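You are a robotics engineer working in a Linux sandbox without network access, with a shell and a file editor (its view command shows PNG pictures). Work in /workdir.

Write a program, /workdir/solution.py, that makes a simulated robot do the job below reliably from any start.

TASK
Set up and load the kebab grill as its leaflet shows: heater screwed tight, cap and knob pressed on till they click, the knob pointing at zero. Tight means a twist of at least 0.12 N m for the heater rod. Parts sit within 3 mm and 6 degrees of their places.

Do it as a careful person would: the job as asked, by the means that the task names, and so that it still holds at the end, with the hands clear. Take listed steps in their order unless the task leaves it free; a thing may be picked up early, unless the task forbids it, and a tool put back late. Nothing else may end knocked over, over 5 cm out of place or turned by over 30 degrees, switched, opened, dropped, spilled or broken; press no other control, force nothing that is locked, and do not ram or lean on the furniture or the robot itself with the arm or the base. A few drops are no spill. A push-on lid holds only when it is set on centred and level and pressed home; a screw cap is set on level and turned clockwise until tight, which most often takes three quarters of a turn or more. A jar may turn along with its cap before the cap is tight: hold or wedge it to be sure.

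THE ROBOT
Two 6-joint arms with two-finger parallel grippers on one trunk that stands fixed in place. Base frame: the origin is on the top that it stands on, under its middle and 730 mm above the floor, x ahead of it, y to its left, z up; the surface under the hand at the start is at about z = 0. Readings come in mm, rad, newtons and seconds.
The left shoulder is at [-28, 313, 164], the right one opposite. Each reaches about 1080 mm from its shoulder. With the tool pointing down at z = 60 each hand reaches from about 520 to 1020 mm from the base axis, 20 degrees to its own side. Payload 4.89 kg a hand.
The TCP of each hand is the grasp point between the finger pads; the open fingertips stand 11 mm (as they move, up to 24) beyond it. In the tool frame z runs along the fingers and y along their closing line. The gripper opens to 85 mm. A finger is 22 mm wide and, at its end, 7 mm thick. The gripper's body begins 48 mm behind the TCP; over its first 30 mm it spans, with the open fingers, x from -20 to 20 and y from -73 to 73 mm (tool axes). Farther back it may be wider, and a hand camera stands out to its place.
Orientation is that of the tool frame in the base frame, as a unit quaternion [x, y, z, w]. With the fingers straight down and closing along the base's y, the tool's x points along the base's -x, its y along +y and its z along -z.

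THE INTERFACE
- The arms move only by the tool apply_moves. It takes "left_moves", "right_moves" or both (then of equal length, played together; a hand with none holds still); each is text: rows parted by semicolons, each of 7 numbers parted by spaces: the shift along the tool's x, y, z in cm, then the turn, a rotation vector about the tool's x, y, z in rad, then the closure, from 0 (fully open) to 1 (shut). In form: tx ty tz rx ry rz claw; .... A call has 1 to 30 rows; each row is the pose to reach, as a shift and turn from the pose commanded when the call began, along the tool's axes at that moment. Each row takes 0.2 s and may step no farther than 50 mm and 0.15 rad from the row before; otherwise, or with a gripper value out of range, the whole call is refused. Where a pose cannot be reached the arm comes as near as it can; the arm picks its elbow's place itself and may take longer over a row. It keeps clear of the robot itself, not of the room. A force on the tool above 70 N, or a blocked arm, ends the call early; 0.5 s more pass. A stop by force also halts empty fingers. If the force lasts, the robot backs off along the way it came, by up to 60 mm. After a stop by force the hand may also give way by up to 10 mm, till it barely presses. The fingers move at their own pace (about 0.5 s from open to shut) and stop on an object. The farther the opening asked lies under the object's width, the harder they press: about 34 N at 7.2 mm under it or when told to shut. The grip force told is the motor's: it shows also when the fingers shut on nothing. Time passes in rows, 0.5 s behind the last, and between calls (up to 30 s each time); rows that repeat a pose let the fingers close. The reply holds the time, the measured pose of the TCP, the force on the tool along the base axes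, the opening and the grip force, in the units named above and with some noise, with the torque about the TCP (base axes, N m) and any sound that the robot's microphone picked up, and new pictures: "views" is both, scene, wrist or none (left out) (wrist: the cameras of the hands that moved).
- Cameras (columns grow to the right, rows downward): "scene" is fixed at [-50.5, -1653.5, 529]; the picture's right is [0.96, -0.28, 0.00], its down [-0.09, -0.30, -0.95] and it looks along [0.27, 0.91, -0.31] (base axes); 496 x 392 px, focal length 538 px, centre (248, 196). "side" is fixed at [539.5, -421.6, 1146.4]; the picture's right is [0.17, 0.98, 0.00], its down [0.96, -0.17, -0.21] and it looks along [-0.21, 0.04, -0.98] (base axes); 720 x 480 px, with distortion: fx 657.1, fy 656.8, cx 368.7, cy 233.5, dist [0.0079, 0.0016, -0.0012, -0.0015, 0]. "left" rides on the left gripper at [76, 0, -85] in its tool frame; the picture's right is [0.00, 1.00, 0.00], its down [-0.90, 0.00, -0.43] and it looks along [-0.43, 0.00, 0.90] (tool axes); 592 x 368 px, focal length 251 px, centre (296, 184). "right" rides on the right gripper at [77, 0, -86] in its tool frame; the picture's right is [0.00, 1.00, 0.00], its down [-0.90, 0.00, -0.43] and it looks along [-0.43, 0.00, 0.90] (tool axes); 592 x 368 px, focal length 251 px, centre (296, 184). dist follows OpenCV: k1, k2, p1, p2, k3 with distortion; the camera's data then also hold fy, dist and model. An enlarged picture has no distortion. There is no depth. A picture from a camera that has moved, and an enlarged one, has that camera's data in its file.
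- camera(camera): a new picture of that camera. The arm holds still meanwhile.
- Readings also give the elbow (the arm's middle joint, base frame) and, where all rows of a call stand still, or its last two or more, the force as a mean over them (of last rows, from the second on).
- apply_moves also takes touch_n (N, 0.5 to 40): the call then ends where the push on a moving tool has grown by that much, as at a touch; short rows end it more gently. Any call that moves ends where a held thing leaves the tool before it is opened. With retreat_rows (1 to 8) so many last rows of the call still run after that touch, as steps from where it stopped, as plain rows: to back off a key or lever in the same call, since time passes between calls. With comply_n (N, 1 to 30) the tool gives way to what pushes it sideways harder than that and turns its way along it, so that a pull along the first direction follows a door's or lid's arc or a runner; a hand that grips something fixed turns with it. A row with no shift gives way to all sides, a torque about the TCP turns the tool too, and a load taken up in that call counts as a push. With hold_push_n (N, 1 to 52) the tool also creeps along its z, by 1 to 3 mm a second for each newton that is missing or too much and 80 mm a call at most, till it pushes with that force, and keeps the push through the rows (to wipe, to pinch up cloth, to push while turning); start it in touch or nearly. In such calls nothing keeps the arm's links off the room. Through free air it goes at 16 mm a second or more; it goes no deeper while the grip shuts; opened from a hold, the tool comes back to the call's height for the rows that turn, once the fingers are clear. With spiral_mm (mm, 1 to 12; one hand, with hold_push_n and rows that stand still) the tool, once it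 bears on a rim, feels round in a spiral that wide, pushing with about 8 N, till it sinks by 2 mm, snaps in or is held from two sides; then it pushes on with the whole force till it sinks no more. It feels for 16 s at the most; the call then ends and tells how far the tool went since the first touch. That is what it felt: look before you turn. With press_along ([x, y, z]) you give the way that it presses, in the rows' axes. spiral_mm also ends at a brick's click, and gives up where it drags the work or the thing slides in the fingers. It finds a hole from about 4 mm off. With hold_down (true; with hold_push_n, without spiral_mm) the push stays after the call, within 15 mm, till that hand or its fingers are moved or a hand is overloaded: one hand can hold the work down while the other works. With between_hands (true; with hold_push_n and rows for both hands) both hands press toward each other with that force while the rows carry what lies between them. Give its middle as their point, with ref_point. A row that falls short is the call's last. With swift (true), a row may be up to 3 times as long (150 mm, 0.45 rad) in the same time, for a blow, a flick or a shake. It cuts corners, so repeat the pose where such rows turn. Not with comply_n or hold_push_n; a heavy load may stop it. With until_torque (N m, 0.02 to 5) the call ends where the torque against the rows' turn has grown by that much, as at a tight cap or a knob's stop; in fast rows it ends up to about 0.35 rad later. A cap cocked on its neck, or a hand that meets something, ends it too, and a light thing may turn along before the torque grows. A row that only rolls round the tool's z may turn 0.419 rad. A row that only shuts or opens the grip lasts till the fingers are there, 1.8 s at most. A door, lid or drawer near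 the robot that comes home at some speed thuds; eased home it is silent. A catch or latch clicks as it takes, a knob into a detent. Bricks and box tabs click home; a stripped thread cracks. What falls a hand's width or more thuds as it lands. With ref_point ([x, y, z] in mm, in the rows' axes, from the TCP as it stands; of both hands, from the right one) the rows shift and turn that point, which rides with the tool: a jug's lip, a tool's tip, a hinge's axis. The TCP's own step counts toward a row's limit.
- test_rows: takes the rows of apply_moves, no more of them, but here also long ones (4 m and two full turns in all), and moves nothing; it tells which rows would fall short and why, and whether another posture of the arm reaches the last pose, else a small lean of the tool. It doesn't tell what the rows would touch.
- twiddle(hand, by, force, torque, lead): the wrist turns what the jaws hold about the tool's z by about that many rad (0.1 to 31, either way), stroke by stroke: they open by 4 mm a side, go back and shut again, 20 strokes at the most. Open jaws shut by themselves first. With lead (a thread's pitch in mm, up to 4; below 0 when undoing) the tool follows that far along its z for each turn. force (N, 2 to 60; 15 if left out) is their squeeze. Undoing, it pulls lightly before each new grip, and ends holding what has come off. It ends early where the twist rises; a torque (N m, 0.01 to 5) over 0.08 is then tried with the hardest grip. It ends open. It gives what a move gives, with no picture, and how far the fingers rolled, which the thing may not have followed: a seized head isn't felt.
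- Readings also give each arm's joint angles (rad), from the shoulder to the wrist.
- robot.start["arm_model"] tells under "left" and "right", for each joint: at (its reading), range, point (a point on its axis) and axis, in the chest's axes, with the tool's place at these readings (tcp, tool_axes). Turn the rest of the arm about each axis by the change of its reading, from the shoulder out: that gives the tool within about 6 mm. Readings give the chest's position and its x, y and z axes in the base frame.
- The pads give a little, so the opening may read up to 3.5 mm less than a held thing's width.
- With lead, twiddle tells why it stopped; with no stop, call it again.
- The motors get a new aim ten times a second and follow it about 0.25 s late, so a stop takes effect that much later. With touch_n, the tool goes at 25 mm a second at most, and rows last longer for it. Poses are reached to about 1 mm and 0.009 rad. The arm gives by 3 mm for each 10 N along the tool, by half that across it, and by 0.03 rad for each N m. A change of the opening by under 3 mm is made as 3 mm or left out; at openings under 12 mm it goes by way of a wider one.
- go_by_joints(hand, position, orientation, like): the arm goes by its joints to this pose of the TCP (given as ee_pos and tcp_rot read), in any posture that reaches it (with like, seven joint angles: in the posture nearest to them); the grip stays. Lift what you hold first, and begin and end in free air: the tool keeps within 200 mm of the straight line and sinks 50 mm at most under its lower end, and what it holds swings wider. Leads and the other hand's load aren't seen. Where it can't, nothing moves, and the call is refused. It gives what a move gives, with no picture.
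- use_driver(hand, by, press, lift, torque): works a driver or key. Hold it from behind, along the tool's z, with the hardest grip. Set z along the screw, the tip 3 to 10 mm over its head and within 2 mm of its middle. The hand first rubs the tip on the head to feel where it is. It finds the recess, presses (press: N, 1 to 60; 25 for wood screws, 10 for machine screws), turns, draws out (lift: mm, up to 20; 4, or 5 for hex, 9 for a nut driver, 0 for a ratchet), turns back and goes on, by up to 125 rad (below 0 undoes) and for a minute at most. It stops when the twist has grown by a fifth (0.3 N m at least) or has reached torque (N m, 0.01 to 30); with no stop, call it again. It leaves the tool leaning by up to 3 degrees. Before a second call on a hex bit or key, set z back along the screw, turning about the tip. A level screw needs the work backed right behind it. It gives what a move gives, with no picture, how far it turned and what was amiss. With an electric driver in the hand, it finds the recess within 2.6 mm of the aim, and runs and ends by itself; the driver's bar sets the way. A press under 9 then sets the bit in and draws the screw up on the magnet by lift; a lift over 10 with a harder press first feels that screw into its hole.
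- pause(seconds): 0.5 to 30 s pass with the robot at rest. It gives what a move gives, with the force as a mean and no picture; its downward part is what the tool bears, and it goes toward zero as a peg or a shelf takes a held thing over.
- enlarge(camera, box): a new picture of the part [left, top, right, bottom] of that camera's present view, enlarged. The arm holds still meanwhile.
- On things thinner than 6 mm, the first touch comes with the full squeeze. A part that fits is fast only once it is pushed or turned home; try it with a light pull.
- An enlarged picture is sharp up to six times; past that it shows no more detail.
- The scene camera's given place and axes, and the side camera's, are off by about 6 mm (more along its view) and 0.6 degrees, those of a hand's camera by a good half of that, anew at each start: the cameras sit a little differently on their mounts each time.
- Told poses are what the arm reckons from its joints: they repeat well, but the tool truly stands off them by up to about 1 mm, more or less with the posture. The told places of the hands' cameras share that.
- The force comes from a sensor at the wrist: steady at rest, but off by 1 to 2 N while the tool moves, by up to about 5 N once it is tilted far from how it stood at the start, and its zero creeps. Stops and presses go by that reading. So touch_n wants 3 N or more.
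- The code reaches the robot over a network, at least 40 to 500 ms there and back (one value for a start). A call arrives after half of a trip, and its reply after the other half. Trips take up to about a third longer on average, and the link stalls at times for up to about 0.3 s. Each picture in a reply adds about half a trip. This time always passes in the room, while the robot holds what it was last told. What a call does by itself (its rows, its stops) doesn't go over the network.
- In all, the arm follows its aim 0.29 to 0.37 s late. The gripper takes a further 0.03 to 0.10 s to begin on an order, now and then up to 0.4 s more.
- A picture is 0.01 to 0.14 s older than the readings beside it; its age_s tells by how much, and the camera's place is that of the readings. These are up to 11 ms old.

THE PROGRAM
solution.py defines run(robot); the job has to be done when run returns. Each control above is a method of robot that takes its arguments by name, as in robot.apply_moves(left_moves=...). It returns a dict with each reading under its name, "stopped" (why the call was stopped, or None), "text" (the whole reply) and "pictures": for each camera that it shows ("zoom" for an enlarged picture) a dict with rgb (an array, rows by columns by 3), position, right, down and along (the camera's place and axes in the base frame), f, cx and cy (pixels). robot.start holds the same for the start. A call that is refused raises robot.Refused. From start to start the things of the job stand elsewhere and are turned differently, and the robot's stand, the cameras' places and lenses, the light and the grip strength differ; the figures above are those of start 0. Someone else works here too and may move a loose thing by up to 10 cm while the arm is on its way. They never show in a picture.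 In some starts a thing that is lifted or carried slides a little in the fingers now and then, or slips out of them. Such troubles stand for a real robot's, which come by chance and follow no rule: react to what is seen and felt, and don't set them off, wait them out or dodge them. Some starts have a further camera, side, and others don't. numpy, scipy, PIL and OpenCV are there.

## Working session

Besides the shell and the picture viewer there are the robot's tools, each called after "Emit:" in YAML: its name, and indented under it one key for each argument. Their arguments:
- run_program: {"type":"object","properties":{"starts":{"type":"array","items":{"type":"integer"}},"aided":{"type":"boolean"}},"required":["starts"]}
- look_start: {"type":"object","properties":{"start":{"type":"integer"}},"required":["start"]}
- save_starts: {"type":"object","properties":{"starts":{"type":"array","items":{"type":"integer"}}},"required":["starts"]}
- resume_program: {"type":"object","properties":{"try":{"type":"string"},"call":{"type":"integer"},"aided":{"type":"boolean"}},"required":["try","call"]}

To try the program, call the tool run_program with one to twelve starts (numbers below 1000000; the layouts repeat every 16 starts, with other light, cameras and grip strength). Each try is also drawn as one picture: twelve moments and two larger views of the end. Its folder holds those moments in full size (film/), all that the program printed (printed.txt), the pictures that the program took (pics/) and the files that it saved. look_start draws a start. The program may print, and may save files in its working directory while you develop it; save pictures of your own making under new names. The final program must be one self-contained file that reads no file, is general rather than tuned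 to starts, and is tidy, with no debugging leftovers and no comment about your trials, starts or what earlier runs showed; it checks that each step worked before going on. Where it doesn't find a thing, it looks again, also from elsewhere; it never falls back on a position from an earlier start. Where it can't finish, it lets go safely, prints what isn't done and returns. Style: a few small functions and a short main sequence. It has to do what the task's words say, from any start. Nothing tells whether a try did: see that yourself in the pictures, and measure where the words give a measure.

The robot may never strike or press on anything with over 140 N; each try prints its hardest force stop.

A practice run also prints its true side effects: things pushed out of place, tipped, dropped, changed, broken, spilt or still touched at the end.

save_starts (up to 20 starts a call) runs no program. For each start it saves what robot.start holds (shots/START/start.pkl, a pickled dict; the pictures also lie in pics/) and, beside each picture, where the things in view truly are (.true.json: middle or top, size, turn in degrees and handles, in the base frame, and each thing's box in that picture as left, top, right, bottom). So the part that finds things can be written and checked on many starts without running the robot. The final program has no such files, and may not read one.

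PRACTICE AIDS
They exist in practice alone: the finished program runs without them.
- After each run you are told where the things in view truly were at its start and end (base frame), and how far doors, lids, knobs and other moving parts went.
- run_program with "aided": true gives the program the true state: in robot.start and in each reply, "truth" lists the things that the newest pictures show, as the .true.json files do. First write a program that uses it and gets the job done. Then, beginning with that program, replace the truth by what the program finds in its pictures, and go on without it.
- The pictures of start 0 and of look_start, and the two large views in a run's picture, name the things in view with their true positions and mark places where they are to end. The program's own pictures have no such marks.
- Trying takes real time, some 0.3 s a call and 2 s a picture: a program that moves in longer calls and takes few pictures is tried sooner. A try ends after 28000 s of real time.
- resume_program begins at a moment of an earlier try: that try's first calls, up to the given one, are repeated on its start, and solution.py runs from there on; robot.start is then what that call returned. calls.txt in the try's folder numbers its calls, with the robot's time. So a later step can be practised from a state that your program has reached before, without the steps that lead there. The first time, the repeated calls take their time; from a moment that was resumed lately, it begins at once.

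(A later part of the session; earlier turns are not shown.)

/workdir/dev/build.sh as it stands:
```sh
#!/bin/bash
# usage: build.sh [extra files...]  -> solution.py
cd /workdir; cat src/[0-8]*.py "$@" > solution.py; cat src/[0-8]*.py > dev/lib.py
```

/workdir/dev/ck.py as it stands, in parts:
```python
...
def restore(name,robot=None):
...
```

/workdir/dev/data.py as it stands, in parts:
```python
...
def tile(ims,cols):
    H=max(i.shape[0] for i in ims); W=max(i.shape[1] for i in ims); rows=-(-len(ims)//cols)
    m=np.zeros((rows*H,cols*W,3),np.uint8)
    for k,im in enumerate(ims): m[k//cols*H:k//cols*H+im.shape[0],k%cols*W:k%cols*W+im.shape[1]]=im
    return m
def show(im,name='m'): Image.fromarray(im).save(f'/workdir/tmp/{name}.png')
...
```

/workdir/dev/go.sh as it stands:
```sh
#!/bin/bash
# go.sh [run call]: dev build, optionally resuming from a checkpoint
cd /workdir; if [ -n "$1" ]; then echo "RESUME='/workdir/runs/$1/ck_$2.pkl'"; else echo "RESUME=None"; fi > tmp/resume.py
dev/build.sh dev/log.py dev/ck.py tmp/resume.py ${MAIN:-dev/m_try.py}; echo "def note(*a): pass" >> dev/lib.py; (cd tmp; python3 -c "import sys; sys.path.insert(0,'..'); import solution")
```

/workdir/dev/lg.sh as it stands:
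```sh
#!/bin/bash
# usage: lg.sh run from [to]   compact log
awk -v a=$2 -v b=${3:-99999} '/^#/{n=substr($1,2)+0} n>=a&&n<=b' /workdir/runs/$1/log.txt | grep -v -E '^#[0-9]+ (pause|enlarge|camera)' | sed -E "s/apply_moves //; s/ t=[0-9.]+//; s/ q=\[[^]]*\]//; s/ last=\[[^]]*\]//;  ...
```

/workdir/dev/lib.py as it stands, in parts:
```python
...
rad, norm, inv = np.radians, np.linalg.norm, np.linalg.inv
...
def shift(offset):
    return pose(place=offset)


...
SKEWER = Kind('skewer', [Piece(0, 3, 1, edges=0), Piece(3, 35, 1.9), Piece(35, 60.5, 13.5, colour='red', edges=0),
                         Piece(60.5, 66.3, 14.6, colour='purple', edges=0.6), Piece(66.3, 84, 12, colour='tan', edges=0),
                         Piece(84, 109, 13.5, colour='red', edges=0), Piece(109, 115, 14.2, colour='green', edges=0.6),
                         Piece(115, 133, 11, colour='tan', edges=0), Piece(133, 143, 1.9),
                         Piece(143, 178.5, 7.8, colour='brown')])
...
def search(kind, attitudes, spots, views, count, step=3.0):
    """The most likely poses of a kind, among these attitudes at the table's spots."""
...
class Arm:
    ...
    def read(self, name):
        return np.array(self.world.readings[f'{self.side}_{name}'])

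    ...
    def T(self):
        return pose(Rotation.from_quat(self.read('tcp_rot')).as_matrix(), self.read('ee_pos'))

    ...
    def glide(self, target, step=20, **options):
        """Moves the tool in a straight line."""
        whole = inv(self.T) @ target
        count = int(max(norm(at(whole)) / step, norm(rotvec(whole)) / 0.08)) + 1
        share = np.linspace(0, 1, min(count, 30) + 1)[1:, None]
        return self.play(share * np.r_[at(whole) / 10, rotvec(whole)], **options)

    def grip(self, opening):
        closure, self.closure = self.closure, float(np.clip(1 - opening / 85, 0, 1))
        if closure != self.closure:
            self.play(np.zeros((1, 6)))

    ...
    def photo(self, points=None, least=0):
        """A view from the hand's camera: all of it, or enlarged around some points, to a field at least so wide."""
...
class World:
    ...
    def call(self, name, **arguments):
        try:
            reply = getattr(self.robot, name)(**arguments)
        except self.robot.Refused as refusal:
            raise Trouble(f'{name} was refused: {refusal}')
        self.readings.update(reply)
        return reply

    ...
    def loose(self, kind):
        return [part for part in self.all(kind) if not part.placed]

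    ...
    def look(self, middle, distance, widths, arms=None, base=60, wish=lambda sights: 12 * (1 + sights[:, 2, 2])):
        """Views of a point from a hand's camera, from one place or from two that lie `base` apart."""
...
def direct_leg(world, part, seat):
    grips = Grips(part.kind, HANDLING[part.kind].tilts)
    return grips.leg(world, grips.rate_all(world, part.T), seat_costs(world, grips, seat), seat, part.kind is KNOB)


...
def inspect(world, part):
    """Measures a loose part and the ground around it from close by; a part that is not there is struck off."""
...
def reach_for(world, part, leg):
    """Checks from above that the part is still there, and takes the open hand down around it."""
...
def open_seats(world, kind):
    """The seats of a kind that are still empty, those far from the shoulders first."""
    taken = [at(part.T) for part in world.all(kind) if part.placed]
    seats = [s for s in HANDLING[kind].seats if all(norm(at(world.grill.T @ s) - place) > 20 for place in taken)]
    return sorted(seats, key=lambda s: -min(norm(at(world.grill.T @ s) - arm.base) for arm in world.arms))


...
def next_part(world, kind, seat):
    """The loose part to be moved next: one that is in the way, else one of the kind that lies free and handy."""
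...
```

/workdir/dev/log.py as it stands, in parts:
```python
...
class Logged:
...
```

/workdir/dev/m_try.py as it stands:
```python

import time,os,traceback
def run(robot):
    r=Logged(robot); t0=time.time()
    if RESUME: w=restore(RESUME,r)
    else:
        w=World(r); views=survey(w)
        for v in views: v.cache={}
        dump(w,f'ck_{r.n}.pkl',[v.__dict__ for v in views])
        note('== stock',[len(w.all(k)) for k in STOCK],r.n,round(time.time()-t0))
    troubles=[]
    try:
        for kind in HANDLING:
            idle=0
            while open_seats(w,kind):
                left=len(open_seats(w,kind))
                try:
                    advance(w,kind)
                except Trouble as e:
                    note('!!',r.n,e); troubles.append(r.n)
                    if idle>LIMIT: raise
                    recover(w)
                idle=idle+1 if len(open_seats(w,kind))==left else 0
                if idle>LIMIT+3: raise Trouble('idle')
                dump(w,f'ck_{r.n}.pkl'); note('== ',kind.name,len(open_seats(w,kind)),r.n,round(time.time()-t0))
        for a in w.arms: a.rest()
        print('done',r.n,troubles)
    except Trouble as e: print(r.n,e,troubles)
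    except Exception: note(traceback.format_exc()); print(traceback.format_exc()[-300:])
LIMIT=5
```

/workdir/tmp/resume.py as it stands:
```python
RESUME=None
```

View /workdir/runs/019_start2/film.png

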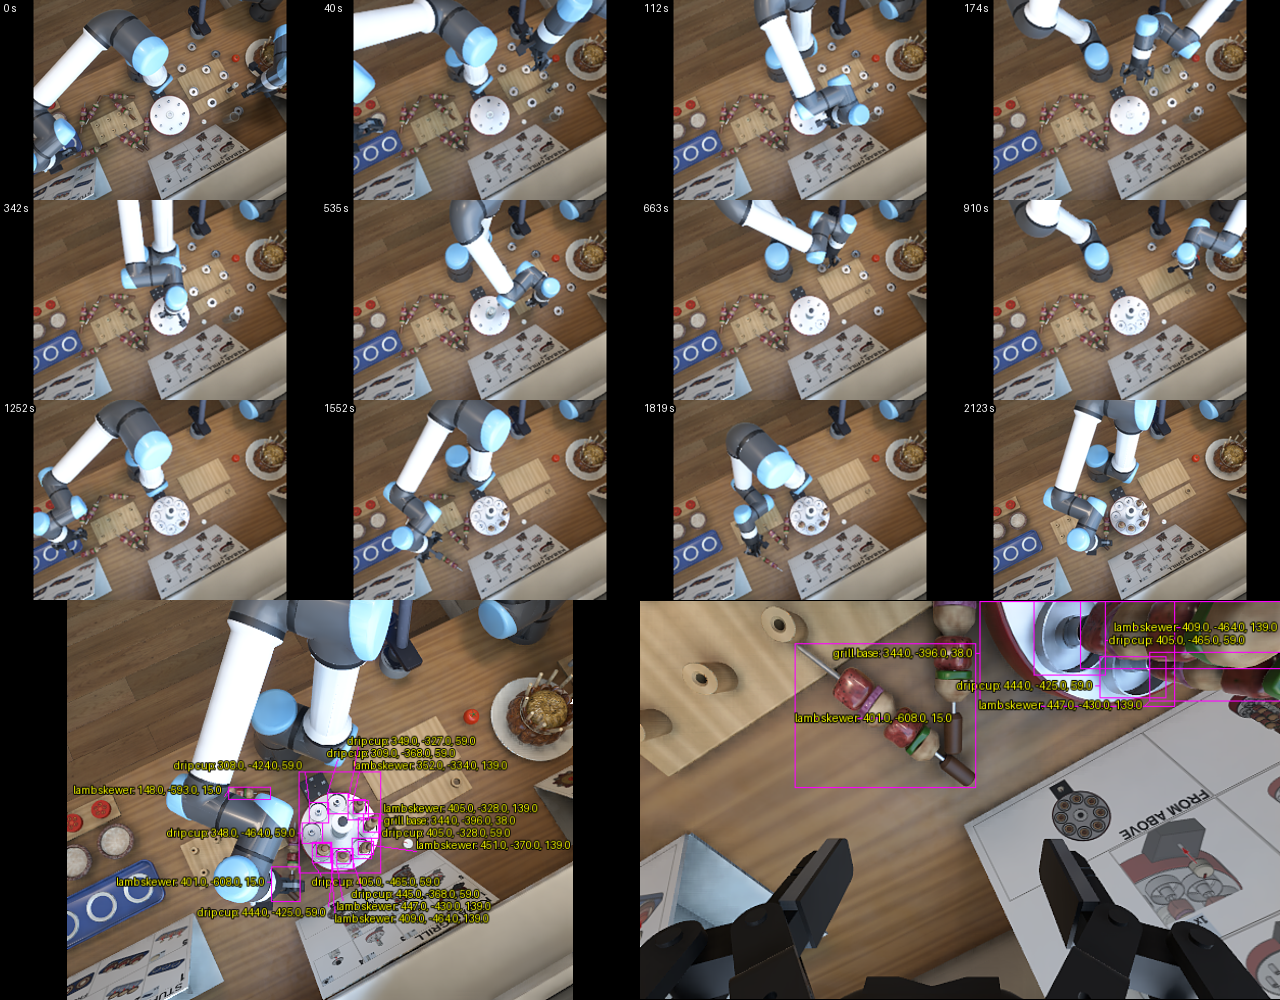

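```bash
cd /workdir && for s in 0 2; do echo start $s; grep -v '^#' runs/019_start$s/log.txt | awk '/== +cup 0/{p=1} p' | grep -v -E '^(line_up|  hand|z )' | cut -c1-150 | head -75; done
```

```text
start 0
==  cup 0 477 937
inspect skewer [202.43, -355.07, 13.11] [0.86, 0.5, 0.03] 0.42 moved 3.58
leg 2.67 left [-0.64, 0.0, -0.77] 29.6
check skewer 0.34 [-0.37, 0.95, 0.0]
depth [0.2, 0.21, -0.4]
confirm skewer 0.27 [0.05, 0.08, 1.04] [1.02, 1.05, -0.0]
==  skewer 7 512 992
inspect skewer [368.79, -847.94, 13.4] [-1.0, -0.01, 0.01] 0.38 moved 4.27
leg 3.73 right [-0.62, 0.17, -0.77] 29.6
check skewer 0.33 [0.72, -0.25, 0.0]
depth [0.77, -0.14, 0.3]
confirm skewer 0.27 [-0.37, -0.15, 1.5] [1.33, -0.48, -0.0]
==  skewer 6 546 1047
inspect skewer [95.95, -726.92, 9.03] [0.8, 0.59, 0.14] 0.45 moved 1.13
leg 9.46 right [-0.64, 0.0, -0.77] 22.6
check skewer 0.4 [-0.1, -0.07, 0.0]
again: the skewer or its seat does not show
again: the skewer or its seat does not show
again: the skewer or its seat does not show
!! 574 the skewer or its seat does not show
==  skewer 6 580 1092
inspect skewer [81.18, -817.11, 9.22] [0.7, 0.71, 0.06] 0.42 moved 1.87
leg inf left [0.64, 0.0, -0.77] 29.6
relay 10.64 right [-1.0, 0.0, -0.0] [202.71, -203.92, 24.6] [0.87, 0.5, 0.0]
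check skewer 0.31 [0.17, -0.11, 0.0]
==  skewer 6 603 1132
inspect skewer [201.64, -204.5, 21.02] [0.86, 0.5, 0.02] 0.44 moved 1.97
leg 2.08 right [-0.64, 0.0, -0.77] 29.6
check skewer 0.34 [-0.59, -0.48, 0.0]
depth [-0.08, -0.14, -1.65]
confirm skewer 0.34 [-0.03, -0.0, 0.64] [-1.43, -1.69, 0.0]
==  skewer 5 632 1179
inspect skewer [403.09, -769.2, 13.58] [-0.51, 0.86, 0.03] 0.4 moved 0.97
leg inf left [0.64, 0.0, -0.77] 29.6
!! 639 no way to move the skewer
==  skewer 5 640 1192
inspect skewer [286.63, -528.76, 34.38] [0.57, -0.81, -0.15] 0.43 moved 2.54
leg inf left [0.64, 0.0, -0.77] 29.6
!! 646 no way to move the skewer
==  skewer 5 647 1202
inspect skewer [104.85, -482.48, 12.3] [0.42, -0.91, 0.01] 0.41 moved 5.71
leg inf left [0.64, 0.0, -0.77] 29.6
relay 10.25 right [-0.88, -0.23, -0.42] [85.37, -266.42, 14.6] [0.5, 0.87, 0.0]
check skewer 0.34 [0.69, 0.66, 0.0]
!! 666 the right arm was held up: stopped in row 8 (right hand): the held thing left the tool; the commanded pose is now the measured one
==  skewer 5 668 1248
look_for skewer [329.8, -314.41, 0.0] [(array([ 232., -199.,   25.]), array([ 0.98,  0.17, -0.02]), np.float64(0.40059907160939223))]
inspect skewer [232.45, -198.58, 19.73] [0.99, 0.17, 0.02] 0.45 moved 1.76
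leg 3.55 left [-0.64, 0.0, -0.77] 29.6
check skewer 0.33 [-0.42, -0.24, 0.0]
depth [0.02, -0.57, -0.5]
confirm skewer 0.27 [0.04, 0.12, 0.37] [-3.78, -1.53, -0.0]
==  skewer 4 707 1304
inspect skewer [421.97, -670.89, 14.3] [0.56, 0.83, 0.0] 0.38 moved 2.96
leg inf left [0.64, 0.0, -0.77] 29.6
!! 717 no way to move the skewer
==  skewer 4 718 1320
inspect skewer [94.71, -727.13, 9.94] [0.8, 0.59, 0.13] 0.45 moved 0.83
leg inf left [0.64, 0.0, -0.77] 29.6
relay 6.84 right [-0.78, -0.45, -0.42] [130.0, -579.68, 14.6] [-0.0, -1.0, 0.0]
check skewer 0.38 [-0.06, 0.99, 0.0]
==  skewer 4 738 1353
inspect skewer [129.7, -578.18, 13.93] [-0.0, -1.0, 0.0] 0.42 moved 1.57
leg 2.81 right [-0.64, 0.0, -0.77] 29.6
check skewer 0.39 [-0.11, 0.78, 0.0]
depth [0.66, -0.65, -0.47]
confirm skewer 0.27 [-0.38, -0.51, 0.39] [0.57, 2.04, -0.0]
==  skewer 3 766 1394
inspect skewer [402.86, -769.04, 14.92] [-0.52, 0.86, 0.04] 0.44 moved 1.79
leg inf left [0.64, 0.0, -0.77] 29.6
!! 774 no way to move the skewer
==  skewer 3 775 1405
inspect skewer [287.45, -530.18, 30.26] [0.57, -0.81, -0.14] 0.38 moved 3.87
leg inf left [0.64, 0.0, -0.77] 29.6
!! 781 no way to move the skewer
start 2
==  cup 0 454 970
inspect skewer [145.45, -642.09, 10.38] [0.9, 0.38, 0.2] 0.4 moved 6.82
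leg 2.12 right [-0.62, -0.17, -0.77] 29.6
check skewer 0.36 [0.19, -0.42, 0.0]
depth [-0.21, 0.27, 0.04]
confirm skewer 0.14 [0.15, -0.05, -0.86] [1.38, 2.96, -0.0]
==  skewer 7 482 1022
inspect skewer [343.67, -943.29, 13.83] [0.09, 1.0, 0.01] 0.42 moved 5.41
leg 7.47 right [-0.62, -0.17, -0.77] 29.6
check skewer 0.36 [0.52, -0.31, 0.0]
depth [0.27, -0.57, -0.95]
confirm skewer 0.22 [-0.59, 0.34, -11.97] [-1.42, 4.79, -0.0]
==  skewer 6 511 1076
inspect skewer [101.8, -671.97, 14.88] [0.5, 0.86, 0.01] 0.38 moved 5.81
leg 6.89 left [-0.64, 0.0, -0.77] 29.6
check skewer 0.35 [0.29, 0.27, 0.0]
!! 527 the fingers met something beside the skewer
==  skewer 6 528 1102
inspect skewer [86.48, -772.75, 14.36] [0.85, -0.52, 0.01] 0.38 moved 4.99
leg inf left [0.64, 0.0, -0.77] 29.6
relay 5.19 right [-1.0, 0.0, -0.0] [567.29, -651.55, 14.6] [-0.87, -0.5, 0.0]
check skewer 0.33 [-0.03, 0.26, 0.0]
==  skewer 6 552 1146
inspect skewer [568.38, -653.64, 9.88] [-0.87, -0.49, 0.02] 0.31 moved 4.32
leg 2.99 right [-0.64, 0.0, -0.77] 29.6
check skewer 0.29 [0.71, 1.33, 0.0]
depth [0.79, -0.21, -0.5]
confirm skewer 0.24 [0.06, 0.26, -6.39] [2.92, 0.31, -0.0]
==  skewer 5 586 1207
inspect skewer [326.29, -702.24, 14.64] [0.85, 0.52, -0.0] 0.38 moved 3.27
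leg inf left [0.64, 0.0, -0.77] 29.6
relay 9.32 right [-0.87, -0.5, -0.0] [567.29, -652.66, 14.6] [-0.87, -0.5, 0.0]
check skewer 0.31 [-1.18, 1.0, 0.0]
==  skewer 5 610 1255
inspect skewer [567.74, -656.54, 9.08] [-0.87, -0.49, 0.03] 0.32 moved 4.3
leg inf left [0.64, 0.0, -0.77] 29.6
!! 617 no way to move the skewer
==  skewer 5 618 1268
inspect skewer [315.98, -638.94, 13.88] [0.94, 0.33, 0.0] 0.32 moved 2.47
leg inf left [0.64, 0.0, -0.77] 29.6
!! 624 no way to move the skewer
==  skewer 5 625 1279
inspect skewer [294.9, -490.66, 13.64] [0.87, -0.5, 0.01] 0.36 moved 4.34
leg inf left [0.64, 0.0, -0.77] 29.6
!! 631 no way to move the skewer
==  skewer 5 632 1290
inspect skewer [206.87, -824.61, 13.08] [-0.6, 0.8, 0.01] 0.4 moved 2.49
leg inf left [0.64, 0.0, -0.77] 29.6
relay 10.93 right [-0.97, -0.26, -0.0] [627.29, -141.91, 14.6] [-0.87, 0.5, 0.0]
check skewer 0.3 [-0.78, -0.5, 0.0]
==  skewer 5 654 1334
inspect skewer [629.1, -139.58, 10.4] [-0.87, 0.5, 0.03] 0.31 moved 3.8
leg 4.56 right [-0.62, -0.17, -0.77] 29.6
check skewer 0.27 [0.01, 0.14, 0.0]
depth [0.41, -0.27, 1.36]
confirm skewer 0.28 [-0.45, -0.11, -2.73] [-1.18, 4.1, 0.0]
==  skewer 4 691 1396
inspect skewer [102.51, -671.61, 16.31] [0.5, 0.86, -0.01] 0.36 moved 0.42
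leg 8.87 left [-0.64, 0.0, -0.77] 29.6
check skewer 0.34 [-0.24, -0.27, -0.0]
!! 707 the fingers met something beside the skewer
==  skewer 4 708 1421
inspect skewer [568.43, -657.12, 13.9] [-0.87, -0.49, 0.01] 0.4 moved 2.45
leg inf left [0.64, 0.0, -0.77] 29.6
relay 8.08 right [-0.78, -0.45, -0.42] [400.0, -245.2, 24.6] [0.0, 1.0, 0.0]
check skewer 0.28 [0.08, 0.11, 0.0]
==  skewer 4 734 1475
inspect skewer [428.34, -243.97, 21.27] [-0.13, 0.99, 0.0] 0.39 moved 16.54
leg inf left [0.64, 0.0, -0.77] 29.6
!! 741 no way to move the skewer
==  skewer 4 742 1485
inspect skewer [316.14, -639.59, 14.73] [0.94, 0.34, 0.0] 0.4 moved 0.73
leg inf left [0.64, 0.0, -0.77] 29.6
!! 748 no way to move the skewer
==  skewer 4 749 1496
```

```bash
cd /workdir && for s in 0 2 9; do echo start $s; awk '/^inspect skewer/{print; p=0} /^leg|^relay/{if(k)print} /^inspect/{k=($2=="skewer")} /^check skewer/{p=1} p&&/^#/&&/g=[0-9][0-9]/{n++; if(p==1){print; p=2}} /^depth/&&p{print}' runs/019_start$s/log.txt | grep -E '^#|^depth' | sed -E "s/apply_moves //; s/ t=[0-9.]+//; s/ q=\[[^]]*\]//; s/ last=\[[^]]*\]//; s/, /,/g; s/ \| *$//" | cut -c1-200; done; dev/lg.sh 019_start2 455 482
```

```text
start 0
#100 right  rows=1 p=[301.6,-488.8,83.6] F=[-0.1,0.3,-0.4] M=[-0.03,0.0,-0.02] o=15.6 g=30.2
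#122 right  rows=1 p=[272.3,-448.5,84.8] F=[-0.6,-0.7,0.0] M=[0.07,-0.07,0.03] o=15.6 g=32.1
depth [0.21,-0.6,0.27]
depth [-0.53,1.16,-0.08]
depth [-0.22,0.13,10.98]
depth [0.67,-1.07,2.06]
depth [-0.4,-1.26,-1.27]
depth [-0.06,-0.33,11.31]
depth [-0.25,0.22,11.49]
depth [-0.92,0.54,-0.94]
depth [-0.03,0.14,11.28]
depth [-0.69,-0.72,-1.08]
#493 left  rows=1 p=[349.4,-268.7,33.9] F=[-0.7,1.1,4.1] M=[0.13,0.04,0.05] o=16.1 g=28.5
depth [0.2,0.21,-0.4]
#528 right  rows=1 p=[199.3,-853.5,29.6] F=[-0.6,0.6,0.3] M=[-0.08,-0.03,0.02] o=15.6 g=31.5
depth [0.77,-0.14,0.3]
#561 right  rows=1 p=[229.2,-627.6,49.9] F=[-0.1,1.0,-0.6] M=[-0.12,0.01,0.08] o=15.6 g=33.7
#594 right  rows=1 p=[190.5,-707.6,36.6] F=[-0.6,0.0,0.6] M=[-0.05,-0.02,0.01] o=16.1 g=28.2
#617 right  rows=1 p=[347.9,-119.0,35.8] F=[-0.1,0.6,-0.4] M=[-0.08,0.06,0.06] o=15.6 g=29.8
depth [-0.08,-0.14,-1.65]
#660 right  rows=1 p=[170.5,-633.6,34.1] F=[0.5,1.0,0.5] M=[-0.2,0.01,0.02] o=15.6 g=28.5
#689 left  rows=1 p=[400.1,-170.4,35.0] F=[1.0,0.5,0.4] M=[-0.01,0.11,0.11] o=15.6 g=31.2
depth [0.02,-0.57,-0.5]
#731 right  rows=1 p=[230.1,-635.7,43.1] F=[0.0,1.0,0.2] M=[-0.1,-0.08,0.06] o=15.6 g=32.8
#752 right  rows=1 p=[129.8,-747.5,25.8] F=[-0.4,0.4,0.9] M=[-0.2,-0.05,0.0] o=16.1 g=28.4
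depth [0.66,-0.65,-0.47]
#809 right  rows=1 p=[386.6,-660.8,29.6] F=[0.9,0.9,0.4] M=[-0.18,0.05,0.09] o=15.6 g=33.4
#830 right  rows=1 p=[125.6,-840.3,27.8] F=[0.3,1.4,1.9] M=[-0.27,0.03,0.03] o=15.6 g=31.2
depth [-0.0,-0.2,-0.19]
#886 right  rows=1 p=[323.0,-637.5,35.0] F=[-0.1,0.3,-0.3] M=[-0.06,-0.01,0.03] o=15.6 g=32.2
#908 right  rows=1 p=[358.8,-828.8,29.1] F=[-0.3,0.6,1.2] M=[-0.12,0.04,0.05] o=15.6 g=29.2
depth [-0.4,0.07,0.6]
start 2
#468 right  rows=1 p=[298.0,-581.4,55.9] F=[1.0,0.2,1.4] M=[0.06,-0.1,0.04] o=13.7 g=31.7
depth [-0.21,0.27,0.04]
#497 right  rows=1 p=[364.0,-774.7,32.2] F=[0.2,0.6,1.4] M=[0.13,-0.07,0.06] o=12.7 g=34.9
depth [0.27,-0.57,-0.95]
#545 right  rows=1 p=[219.6,-853.3,27.2] F=[0.4,0.2,1.2] M=[0.01,0.03,0.03] o=13.7 g=34.6
#566 right  rows=1 p=[420.8,-735.7,24.8] F=[1.4,-0.3,0.3] M=[0.02,0.23,0.17] o=13.1 g=35.1
depth [0.79,-0.21,-0.5]
#602 right  rows=1 p=[462.8,-628.7,29.7] F=[1.0,-0.2,1.3] M=[0.01,0.02,0.06] o=13.7 g=32.5
#645 right  rows=1 p=[115.9,-698.7,29.4] F=[0.6,0.2,1.3] M=[0.03,0.01,0.01] o=14.4 g=34.3
#668 right  rows=1 p=[483.9,-51.5,29.5] F=[1.1,0.3,0.0] M=[-0.14,0.16,-0.09] o=14.1 g=38.0
depth [0.41,-0.27,1.36]
#725 right  rows=1 p=[419.9,-728.4,32.2] F=[0.8,0.9,0.2] M=[-0.16,0.21,-0.05] o=13.1 g=36.2
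#793 right  rows=1 p=[401.2,-75.1,36.1] F=[0.2,1.3,3.9] M=[-0.11,0.08,-0.08] o=13.7 g=32.3
depth [-0.42,-0.06,25.4]
depth [0.14,-0.33,-0.66]
start 9
#441 right  rows=1 p=[119.7,-805.5,27.0] F=[-0.1,0.8,0.0] M=[0.03,0.05,-0.08] o=13.9 g=32.8
depth [0.25,-0.42,-0.67]
#484 right  rows=1 p=[356.0,-926.0,27.5] F=[0.3,1.2,0.6] M=[-0.11,0.02,-0.01] o=13.9 g=34.5
#505 right  rows=1 p=[95.1,-866.2,32.2] F=[1.1,-0.2,0.8] M=[-0.18,0.25,0.16] o=14.5 g=35.0
depth [-0.05,-0.11,-1.88]
#539 right  rows=1 p=[476.6,-678.4,29.4] F=[0.6,0.4,-0.1] M=[-0.07,0.05,0.01] o=14.5 g=29.4
#584 right  rows=1 p=[438.7,-739.1,28.9] F=[0.3,0.7,-0.3] M=[-0.08,0.08,-0.01] o=14.5 g=31.0
#605 right  rows=1 p=[418.3,-833.6,26.0] F=[1.3,0.4,0.5] M=[-0.24,0.2,0.03] o=14.5 g=32.1
depth [0.8,0.21,-1.96]
#651 right  rows=1 p=[438.2,-189.1,40.4] F=[-0.2,1.0,0.1] M=[-0.11,0.05,0.01] o=14.5 g=31.2
#672 right  rows=1 p=[248.5,-182.5,43.0] F=[-0.8,1.1,-0.7] M=[-0.12,-0.05,0.03] o=14.5 g=29.9
depth [0.89,-0.62,-0.03]
#702 right  rows=1 p=[340.9,-839.4,41.7] F=[0.8,0.3,-1.6] M=[-0.02,0.21,0.0] o=14.9 g=35.6
depth [0.5,-0.27,-0.4]
#455 right  rows=1 p=[304.5,-427.9,142.5] F=[0.4,-0.7,0.7] M=[0.06,0.08,0.03] o=85.1 g=0.1
#456 right  rows=8 p=[303.5,-565.7,188.9] F=[-0.1,0.2,1.2] M=[-0.01,-0.06,0.03] o=85.1 g=0.0
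#459 right  rows=5 p=[250.9,-536.7,188.7] F=[0.0,0.1,1.6] M=[0.05,-0.07,0.03] o=85.1 g=0.1
inspect skewer [145.45,-642.09,10.38] [0.9,0.38,0.2] 0.4 moved 6.82
leg 2.12 right [-0.62,-0.17,-0.77] 29.6
#462 right  rows=1 p=[250.6,-536.6,188.7] F=[0.4,0.1,1.2] M=[0.03,-0.01,0.01] o=30.4 g=0.0
#463 right  rows=9 p=[298.5,-580.7,131.7] F=[0.5,0.0,2.0] M=[0.08,-0.21,0.01] o=30.4 g=0.1
check skewer 0.36 [0.19,-0.42,0.0]
#466 right {'touch_n': 6} rows=12 p=[298.0,-581.6,76.6] F=[0.6,-0.7,1.6] M=[0.15,-0.15,-0.05] o=30.0 g=0.1
#467 right {'touch_n': 4} rows=11 p=[298.0,-581.4,55.9] F=[1.0,0.2,1.4] M=[0.06,-0.11,0.03] o=30.0 g=0.0
#468 right  rows=1 p=[298.0,-581.4,55.9] F=[1.0,0.2,1.4] M=[0.06,-0.1,0.04] o=13.7 g=31.7
#469 right  rows=4 p=[298.1,-581.4,71.1] F=[0.3,-0.2,0.4] M=[0.11,-0.21,-0.02] o=13.7 g=32.0
#470 right  rows=5 p=[298.3,-580.2,131.1] F=[0.4,0.2,1.3] M=[0.06,-0.28,0.01] o=13.7 g=31.4
#471 right  rows=22 p=[438.8,-358.6,448.6] F=[0.1,0.1,-0.3] M=[0.0,0.05,0.04] o=13.7 g=31.7
#472 right  rows=8 p=[441.2,-357.7,268.6] F=[0.1,0.5,-0.2] M=[-0.04,0.04,0.02] o=13.7 g=31.3
  hand 0.21 [-2.02,0.48,0.77] [0.14,-0.47,-0.02]
  hand 0.22 [-1.81,0.29,2.14] [0.15,0.19,-0.11]
line_up skewer grill 0.19 [0.79,-1.09,0.0]
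#475 right {'touch_n': 8} rows=3 p=[440.0,-358.8,252.4] F=[0.3,0.3,-0.3] M=[-0.02,0.07,0.05] o=13.7 g=31.6
#476 right {'touch_n': 8} rows=1 p=[440.0,-359.0,252.2] F=[0.1,0.4,0.2] M=[0.0,0.06,0.03] o=13.7 g=31.2
#477 right {'touch_n': 8} rows=1 p=[440.0,-358.8,252.0] F=[-0.2,0.5,-0.2] M=[-0.05,0.01,0.05] o=13.7 g=31.7
#478 right {'touch_n': 3} rows=23 p=[439.7,-358.4,219.4] F=[0.6,0.7,1.0] M=[-0.09,0.05,0.01] o=10.8 g=30.9 | stopped in row 19 (right hand): the force on the tool changed by as much as was asked; the commanded pose now lies on the row's line,as far along as the tool got
depth [-0.21,0.27,0.04]
#479 right  rows=1 p=[439.7,-358.4,219.3] F=[0.5,0.9,0.6] M=[-0.09,0.09,-0.01] o=29.6 g=0.0
#480 right  rows=5 p=[439.8,-358.5,279.4] F=[0.1,0.7,-0.3] M=[-0.12,-0.01,0.0] o=29.6 g=0.1
confirm skewer 0.14 [0.15,-0.05,-0.86] [1.38,2.96,-0.0]
==  skewer 7 482 1022
```

```bash
cd /workdir && cat > dev/grips.py <<'E'
import sys,re
for run in sys.argv[1:]:
    kind=None; cur=None; out={}
    for l in open(f'/workdir/runs/{run}/log.txt'):
        if l.startswith('inspect'): kind=l.split()[1]
        m=re.search(r'^#(\d+).* o=([\d.]+) g=([\d.]+)',l)
        if m and 'apply' in l:
            n,o,g=int(m[1]),float(m[2]),float(m[3])
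            if g>5:
                if cur is None: cur=[]; out.setdefault(kind,[]).append((n,cur))
                cur.append((o,g))
            else: cur=None
    print(run)
    for k,v in out.items(): print(' ',k,' '.join(f'#{n}:{c[0][0]}>{min(o for o,g in c)}/{max(g for o,g in c):.0f}' for n,c in v))
E
python3 dev/grips.py 019_start0 019_start2 019_start9; grep -h -o -E 'heard[^/]*' runs/019_start{0,2,9}/log.txt | sort | uniq -c; grep heard runs/019_start{2,9}/log.txt | cut -c1-60
```

```text
019_start0
  skewer #100:15.6>15.6/30 #122:15.6>15.6/33 #493:16.1>15.6/29 #528:15.6>15.6/32 #561:15.6>15.6/34 #594:16.1>15.6/28 #617:15.6>15.6/30 #660:15.6>15.6/32 #689:15.6>15.6/32 #731:15.6>15.6/33 #752:16.1>16.1/29 #809:15.6>15.6/33 #830:15.6>15.6/32 #886:15.6>15.6/32 #908:15.6>15.6/31
  heater #147:25.7>25.7/31
  tube #179:47.3>46.8/35
  cap #216:22.8>22.8/31
  cup #247:51.6>51.6/28 #274:52.1>52.1/31 #301:51.6>50.4/33 #336:52.1>52.1/30 #366:50.4>49.9/33 #401:51.6>51.1/29 #429:52.1>52.1/30 #462:50.9>50.4/34
019_start2
  heater #97:25.6>25.6/49
  tube #131:47.1>47.1/52
  cap #168:22.8>22.8/49
  cup #200:51.1>51.1/53 #230:51.1>50.7/52 #260:52.1>52.1/47 #296:51.7>51.7/52 #328:50.0>50.0/52 #358:51.1>50.4/52 #389:51.7>51.7/44 #439:51.7>51.7/43
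  skewer #468:13.7>10.8/32 #497:12.7>12.7/35 #545:13.7>13.1/35 #566:13.1>13.1/36 #602:13.7>13.7/33 #645:14.4>14.4/35 #668:14.1>13.7/38 #725:13.1>13.1/37 #793:13.7>13.7/33
019_start9
  heater #99:25.7>25.7/40
  tube #133:47.5>47.5/43
  cap #169:22.8>22.8/38
  cup #198:51.5>51.5/36 #228:52.1>52.1/37 #256:51.2>50.8/41 #287:52.1>52.1/36 #319:51.5>50.8/41 #350:51.2>51.2/43 #378:50.5>50.5/43 #410:52.1>52.1/36
  skewer #441:13.9>13.9/34 #484:13.9>13.9/35 #505:14.5>14.5/36 #539:14.5>14.5/30 #584:14.5>14.5/31 #605:14.5>14.5/32 #651:14.5>14.5/31 #672:14.5>14.5/30 #702:14.9>14.5/36
      3 heard': 'snap', 'stopped in row 2 (right hand)': 'it sank and bears again, or is held from two sides; the commanded pose is now the measured one'}
      3 heard: snap 
      1 heard: thud 
runs/019_start2/log.txt:#179 apply_moves right {'hold_push_n
runs/019_start2/log.txt:gap -0.4 {'stopped': 'stopped in row
runs/019_start9/log.txt:#179 apply_moves right {'hold_push_n
runs/019_start9/log.txt:gap -0.84 {'stopped': 'stopped in ro
```

```bash
cd /workdir && cat > dev/m_x.py <<'E'

def run(robot):
    r=Logged(robot); w=restore(RESUME,r)
    seat=open_seats(w,SKEWER)[0]; part=next_part(w,SKEWER,seat); part.tries+=1; inspect(w,part)
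    leg=direct_leg(w,part,w.grill.T@seat); arm=reach_for(w,part,leg)
    out=[]
    for o in (17.5,17,16.5,16,15.5,15,14.5,14,13.5,13):
        arm.grip(o); a=(float(arm.read('opening')),float(arm.read('gripper_force')))
        w.call('pause',seconds=2); out.append((o,*a,float(arm.read('opening')),float(arm.read('gripper_force'))))
        arm.grip(24)
    print(out)
E
MAIN=dev/m_x.py dev/go.sh 019_start2 454
```

```text
(no output)
```

Emit:
resume_program:
  try: "019_start2"
  call: 454

```text
start 2: the program ran to its end; ended at 1267 s after 43 calls; force stops 0; side effects: none; picture: runs/020_start2/film.png
truly, at the start (base frame, mm): grill base middle [343.0, -395.0, 38.0], turned -90.0 degrees; drip cup middle [527.0, -42.0, 9.0], turned -68.0 degrees; lamb skewer middle [403.0, -654.0, 15.0], turned -58.0 degrees; drip cup middle [318.0, -211.0, 19.0], turned 171.0 degrees; lamb skewer middle [352.0, -853.0, 15.0], turned 175.0 degrees; drip cup middle [163.0, -201.0, 9.0], turned -67.0 degrees; lamb skewer middle [227.0, -607.0, 29.0], turned 75.0 degrees; drip cup middle [73.0, -84.0, 9.0], turned 143.0 degrees; lamb skewer middle [148.0, -593.0, 15.0], turned -30.0 degrees; drip cup middle [237.0, -82.0, 19.0], turned 90.0 degrees; lamb skewer middle [401.0, -609.0, 15.0], turned -71.0 degrees; drip cup middle [444.0, 95.0, 9.0], turned 4.0 degrees; lamb skewer middle [153.0, -752.0, 15.0], turned -143.0 degrees; drip cup middle [181.0, 15.0, 14.0], turned 4.0 degrees; lamb skewer middle [163.0, -819.0, 15.0], turned 59.0 degrees; drip cup middle [313.0, -11.0, 19.0], turned 90.0 degrees
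truly, at the end (base frame, mm): grill base middle [344.0, -396.0, 38.0], turned -90.0 degrees; drip cup middle [405.0, -465.0, 59.0], turned -44.0 degrees; lamb skewer middle [403.0, -654.0, 15.0], turned -58.0 degrees; drip cup middle [445.0, -368.0, 59.0], turned 138.0 degrees; lamb skewer middle [352.0, -853.0, 15.0], turned 175.0 degrees; drip cup middle [444.0, -425.0, 59.0], turned 116.0 degrees; lamb skewer middle [225.0, -609.0, 28.0], turned 78.0 degrees; drip cup middle [348.0, -464.0, 59.0], turned 41.0 degrees; lamb skewer middle [148.0, -593.0, 15.0], turned -30.0 degrees; drip cup middle [405.0, -328.0, 59.0], turned -2.0 degrees; lamb skewer middle [401.0, -609.0, 15.0], turned -71.0 degrees; drip cup middle [308.0, -424.0, 59.0], turned 51.0 degrees; lamb skewer middle [153.0, -752.0, 15.0], turned -143.0 degrees; drip cup middle [309.0, -368.0, 59.0], turned 171.0 degrees; lamb skewer middle [163.0, -819.0, 15.0], turned 59.0 degrees; drip cup middle [349.0, -327.0, 59.0], turned -48.0 degrees
[(17.5, 17.3, 0.0, 17.3, 0.0), (17, 17.3, 0.0, 17.3, 0.1), (16.5, 16.7, 1.9, 16.7, 1.6), (16, 16.3, 3.3, 16.3, 4.1), (15.5, 16.3, 5.0, 16.3, 4.4), (15, 15.2, 2.6, 15.2, 2.7), (14.5, 15.2, 4.0, 15.2, 4.1), (14, 15.2, 4.6, 15.2, 4.4), (13.5, 14.8, 7.8, 14.8, 7.5), (13, 14.8, 11.5, 14.8, 11.0)]
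```

```bash
cd /workdir && sed -i 's/(17.5,17,16.5,16,15.5,15,14.5,14,13.5,13)/(13,12.5,12.1,11.5,11,10.5,10,9.5,9,13)/' dev/m_x.py && MAIN=dev/m_x.py dev/go.sh 019_start2 454
```

```text
(no output)
```

Emit:
resume_program:
  try: "019_start2"
  call: 454

```text
start 2: the program ran to its end; ended at 1269 s after 43 calls; force stops 0; side effects: grill skewer2 broken; grill skewer2 is still touched; picture: runs/021_start2/film.png
truly, at the start (base frame, mm): grill base middle [343.0, -395.0, 38.0], turned -90.0 degrees; drip cup middle [527.0, -42.0, 9.0], turned -68.0 degrees; lamb skewer middle [403.0, -654.0, 15.0], turned -58.0 degrees; drip cup middle [318.0, -211.0, 19.0], turned 171.0 degrees; lamb skewer middle [352.0, -853.0, 15.0], turned 175.0 degrees; drip cup middle [163.0, -201.0, 9.0], turned -67.0 degrees; lamb skewer middle [227.0, -607.0, 29.0], turned 75.0 degrees; drip cup middle [73.0, -84.0, 9.0], turned 143.0 degrees; lamb skewer middle [148.0, -593.0, 15.0], turned -30.0 degrees; drip cup middle [237.0, -82.0, 19.0], turned 90.0 degrees; lamb skewer middle [401.0, -609.0, 15.0], turned -71.0 degrees; drip cup middle [444.0, 95.0, 9.0], turned 4.0 degrees; lamb skewer middle [153.0, -752.0, 15.0], turned -143.0 degrees; drip cup middle [181.0, 15.0, 14.0], turned 4.0 degrees; lamb skewer middle [163.0, -819.0, 15.0], turned 59.0 degrees; drip cup middle [313.0, -11.0, 19.0], turned 90.0 degrees
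truly, at the end (base frame, mm): grill base middle [344.0, -396.0, 38.0], turned -90.0 degrees; drip cup middle [405.0, -465.0, 59.0], turned -44.0 degrees; lamb skewer middle [403.0, -654.0, 15.0], turned -58.0 degrees; drip cup middle [445.0, -368.0, 59.0], turned 138.0 degrees; lamb skewer middle [352.0, -853.0, 15.0], turned 175.0 degrees; drip cup middle [444.0, -425.0, 59.0], turned 116.0 degrees; lamb skewer middle [224.0, -613.0, 25.0], turned 113.0 degrees; drip cup middle [348.0, -464.0, 59.0], turned 41.0 degrees; lamb skewer middle [148.0, -593.0, 15.0], turned -30.0 degrees; drip cup middle [405.0, -328.0, 59.0], turned -2.0 degrees; lamb skewer middle [401.0, -609.0, 15.0], turned -71.0 degrees; drip cup middle [308.0, -424.0, 59.0], turned 51.0 degrees; lamb skewer middle [153.0, -752.0, 15.0], turned -143.0 degrees; drip cup middle [309.0, -368.0, 59.0], turned 171.0 degrees; lamb skewer middle [163.0, -819.0, 15.0], turned 59.0 degrees; drip cup middle [349.0, -327.0, 59.0], turned -48.0 degrees
[(13, 16.0, 20.8, 16.0, 20.0), (12.5, 15.6, 19.9, 15.6, 19.9), (12.1, 15.2, 21.8, 15.2, 21.6), (11.5, 15.2, 24.5, 15.2, 24.7), (11, 14.4, 26.0, 14.4, 25.7), (10.5, 14.1, 21.5, 14.1, 21.1), (10, 14.1, 26.2, 14.1, 26.3), (9.5, 14.1, 30.7, 14.1, 30.5), (9, 13.7, 32.5, 13.7, 32.8), (13, 14.1, 5.9, 14.1, 5.6)]
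```

```bash
cd /workdir && cat > dev/m_x.py <<'E'

def run(robot):
    r=Logged(robot); w=restore(RESUME,r)
    seat=open_seats(w,SKEWER)[0]; part=min(w.loose(SKEWER),key=lambda p:norm(p.middle-(352,-853,15))); part.tries+=1; inspect(w,part)
    leg=direct_leg(w,part,w.grill.T@seat); arm=reach_for(w,part,leg)
    out=[]
    for o in (15,15,15,14,14,14,13,13,13,13,13,12.1,12.1,12.1,15,14):
        arm.grip(o); out.append((o,float(arm.read('opening')),float(arm.read('gripper_force'))))
        arm.grip(24)
    arm.glide(shift(60*Z)@arm.T)
    print(out)
E
MAIN=dev/m_x.py dev/go.sh 019_start2 454
```

```text
(no output)
```

Emit:
resume_program:
  try: "019_start2"
  call: 454

```text
start 2: the program ran to its end; ended at 1254 s after 46 calls; force stops 0; side effects: grill skewer1 broken; picture: runs/022_start2/film.png
truly, at the start (base frame, mm): grill base middle [343.0, -395.0, 38.0], turned -90.0 degrees; drip cup middle [527.0, -42.0, 9.0], turned -68.0 degrees; lamb skewer middle [403.0, -654.0, 15.0], turned -58.0 degrees; drip cup middle [318.0, -211.0, 19.0], turned 171.0 degrees; lamb skewer middle [352.0, -853.0, 15.0], turned 175.0 degrees; drip cup middle [163.0, -201.0, 9.0], turned -67.0 degrees; lamb skewer middle [227.0, -607.0, 29.0], turned 75.0 degrees; drip cup middle [73.0, -84.0, 9.0], turned 143.0 degrees; lamb skewer middle [148.0, -593.0, 15.0], turned -30.0 degrees; drip cup middle [237.0, -82.0, 19.0], turned 90.0 degrees; lamb skewer middle [401.0, -609.0, 15.0], turned -71.0 degrees; drip cup middle [444.0, 95.0, 9.0], turned 4.0 degrees; lamb skewer middle [153.0, -752.0, 15.0], turned -143.0 degrees; drip cup middle [181.0, 15.0, 14.0], turned 4.0 degrees; lamb skewer middle [163.0, -819.0, 15.0], turned 59.0 degrees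; drip cup middle [313.0, -11.0, 19.0], turned 90.0 degrees
truly, at the end (base frame, mm): grill base middle [344.0, -396.0, 38.0], turned -90.0 degrees; drip cup middle [405.0, -465.0, 59.0], turned -44.0 degrees; lamb skewer middle [403.0, -654.0, 15.0], turned -58.0 degrees; drip cup middle [445.0, -368.0, 59.0], turned 138.0 degrees; lamb skewer middle [352.0, -853.0, 15.0], turned 175.0 degrees; drip cup middle [444.0, -425.0, 59.0], turned 116.0 degrees; lamb skewer middle [225.0, -606.0, 29.0], turned 74.0 degrees; drip cup middle [348.0, -464.0, 59.0], turned 41.0 degrees; lamb skewer middle [148.0, -593.0, 15.0], turned -30.0 degrees; drip cup middle [405.0, -328.0, 59.0], turned -2.0 degrees; lamb skewer middle [401.0, -609.0, 15.0], turned -71.0 degrees; drip cup middle [308.0, -424.0, 59.0], turned 51.0 degrees; lamb skewer middle [153.0, -752.0, 15.0], turned -143.0 degrees; drip cup middle [309.0, -368.0, 59.0], turned 171.0 degrees; lamb skewer middle [163.0, -819.0, 15.0], turned 59.0 degrees; drip cup middle [349.0, -327.0, 59.0], turned -48.0 degrees
[(15, 14.8, 0.1), (15, 14.8, 0.1), (15, 14.8, 0.1), (14, 14.1, 0.1), (14, 13.7, 0.0), (14, 13.7, 0.0), (13, 13.1, 2.5), (13, 13.7, 1.5), (13, 13.7, 0.3), (13, 13.7, 0.5), (13, 13.1, 2.6), (12.1, 13.1, 5.0), (12.1, 13.1, 4.5), (12.1, 13.1, 5.1), (15, 14.8, 0.1), (14, 13.7, 0.1)]
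```

```bash
cd /workdir && dev/lg.sh 022_start2 1 20; ls runs/022_start2/pics runs/022_start2/film; python3 - <<'E'
import sys; sys.path.insert(0,'dev')
from data import *
fs=sorted(glob.glob('runs/022_start2/pics/*.png'))
ims=[np.array(Image.open(x).convert('RGB')) for x in fs[-3:]]
fs=sorted(glob.glob('runs/022_start2/film/*.png')); print(fs)
ims+=[np.array(Image.open(x).convert('RGB')) for x in fs[-1:]]
show(tile(ims,2))
E
```

```text
#1 right  rows=1 p=[304.9,-427.9,142.6] F=[0.2,-0.7,0.9] M=[0.06,0.05,0.01] o=85.1 g=0.0
#2 right  rows=14 p=[382.5,-773.3,170.7] F=[-0.2,-0.1,1.7] M=[0.04,-0.04,0.03] o=85.1 g=0.1
#5 right  rows=4 p=[323.6,-772.6,172.0] F=[0.0,-0.6,1.3] M=[0.11,-0.03,0.05] o=85.1 g=0.0
inspect skewer [343.97,-943.28,11.23] [0.09,1.0,0.03] 0.43 moved 6.5
#8 right  rows=1 p=[323.6,-772.7,171.9] F=[0.1,-0.4,1.4] M=[0.09,-0.01,0.03] o=30.4 g=0.0
#9 right  rows=10 p=[359.3,-774.4,108.6] F=[0.0,-0.4,0.6] M=[0.08,-0.06,0.07] o=30.4 g=0.0
check skewer 0.36 [0.71,-0.26,0.0]
#12 right {'touch_n': 6} rows=12 p=[359.8,-775.0,53.0] F=[0.5,0.0,1.0] M=[0.08,0.0,0.01] o=30.0 g=0.0
#13 right {'touch_n': 4} rows=10 p=[359.5,-773.7,33.9] F=[-0.2,0.2,1.5] M=[0.08,-0.06,0.09] o=30.4 g=0.0 | stopped in row 10 (right hand): the force on the tool changed by as much as was asked; the commanded pose now lies on the row's line,as far along as the tool got
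#14 right  rows=1 p=[359.3,-773.5,34.2] F=[-0.3,0.0,1.2] M=[0.1,-0.06,0.08] o=14.8 g=0.1 | stopped in row 1 (right hand): the held thing left the tool; the commanded pose is now the measured one
#15 right  rows=1 p=[359.3,-773.5,34.1] F=[-0.2,0.1,0.9] M=[0.06,-0.05,0.07] o=23.9 g=0.0
#16 right  rows=1 p=[359.3,-773.5,34.1] F=[-0.2,-0.1,0.8] M=[0.08,-0.04,0.06] o=14.8 g=0.1
#17 right  rows=1 p=[359.3,-773.4,34.0] F=[0.1,-0.1,1.1] M=[0.09,-0.03,0.06] o=23.9 g=0.0
#18 right  rows=1 p=[359.3,-773.4,34.0] F=[-0.1,0.0,0.9] M=[0.08,-0.04,0.05] o=14.8 g=0.1
#19 right  rows=1 p=[359.3,-773.4,34.0] F=[-0.1,-0.2,1.1] M=[0.09,-0.05,0.06] o=23.9 g=0.1
#20 right  rows=1 p=[359.3,-773.4,34.0] F=[0.1,-0.2,1.2] M=[0.12,-0.03,0.03] o=14.1 g=0.1
runs/022_start2/film:
00_1183s.png
01_1183s.png
02_1183s.png
03_1246s.png
04_1246s.png
05_1246s.png
06_1246s.png
07_1246s.png
08_1246s.png
09_1254s.png
10_1254s.png
11_1254s.png

runs/022_start2/pics:
500_zoom.json
500_zoom.png
504_zoom.json
504_zoom.png
507_zoom.json
507_zoom.png
511_zoom.json
511_zoom.png
['runs/022_start2/film/00_1183s.png', 'runs/022_start2/film/01_1183s.png', 'runs/022_start2/film/02_1183s.png', 'runs/022_start2/film/03_1246s.png', 'runs/022_start2/film/04_1246s.png', 'runs/022_start2/film/05_1246s.png', 'runs/022_start2/film/06_1246s.png', 'runs/022_start2/film/07_1246s.png', 'runs/022_start2/film/08_1246s.png', 'runs/022_start2/film/09_1254s.png', 'runs/022_start2/film/10_1254s.png', 'runs/022_start2/film/11_1254s.png']
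```

View /workdir/tmp/m.png

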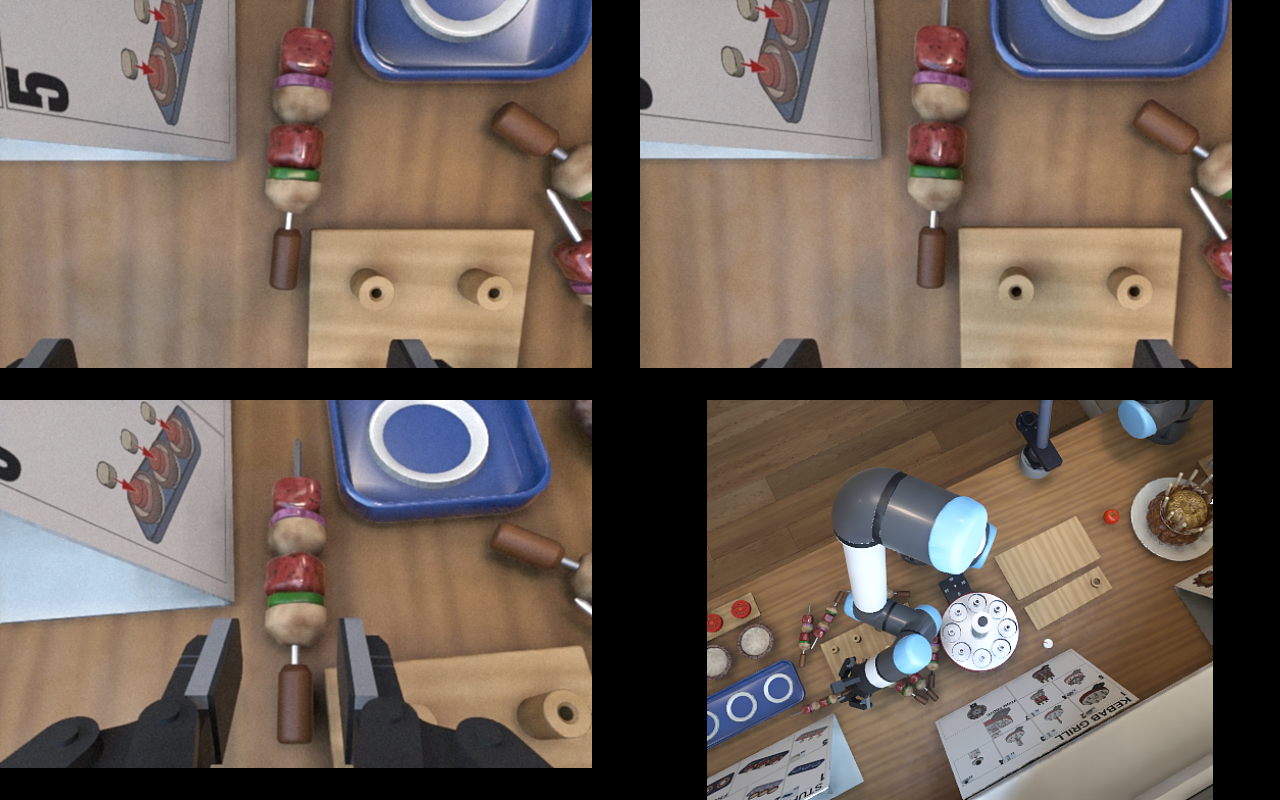

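```bash
cd /workdir && tail -3 runs/022_start2/calls.txt; cat > dev/m_x.py <<'E'

def run(robot):
    r=Logged(robot); w=restore(RESUME,r)
    part=min(w.loose(SKEWER),key=lambda p:norm(p.middle-(352,-853,15)))
    arm=w.right; arm.closure=0.7
    arm.photo(np.array([[358,-790,14.]]),90)
    w.look(np.array([358,-800,14.]),170,[110],base=0)
    w.look(np.array([400,-740,14.]),170,[110],base=0)
E
MAIN=dev/m_x.py dev/go.sh 019_start2 454
```

```text
498 1250.8 s apply_moves
499 1252.1 s apply_moves
500 1253.6 s apply_moves
```

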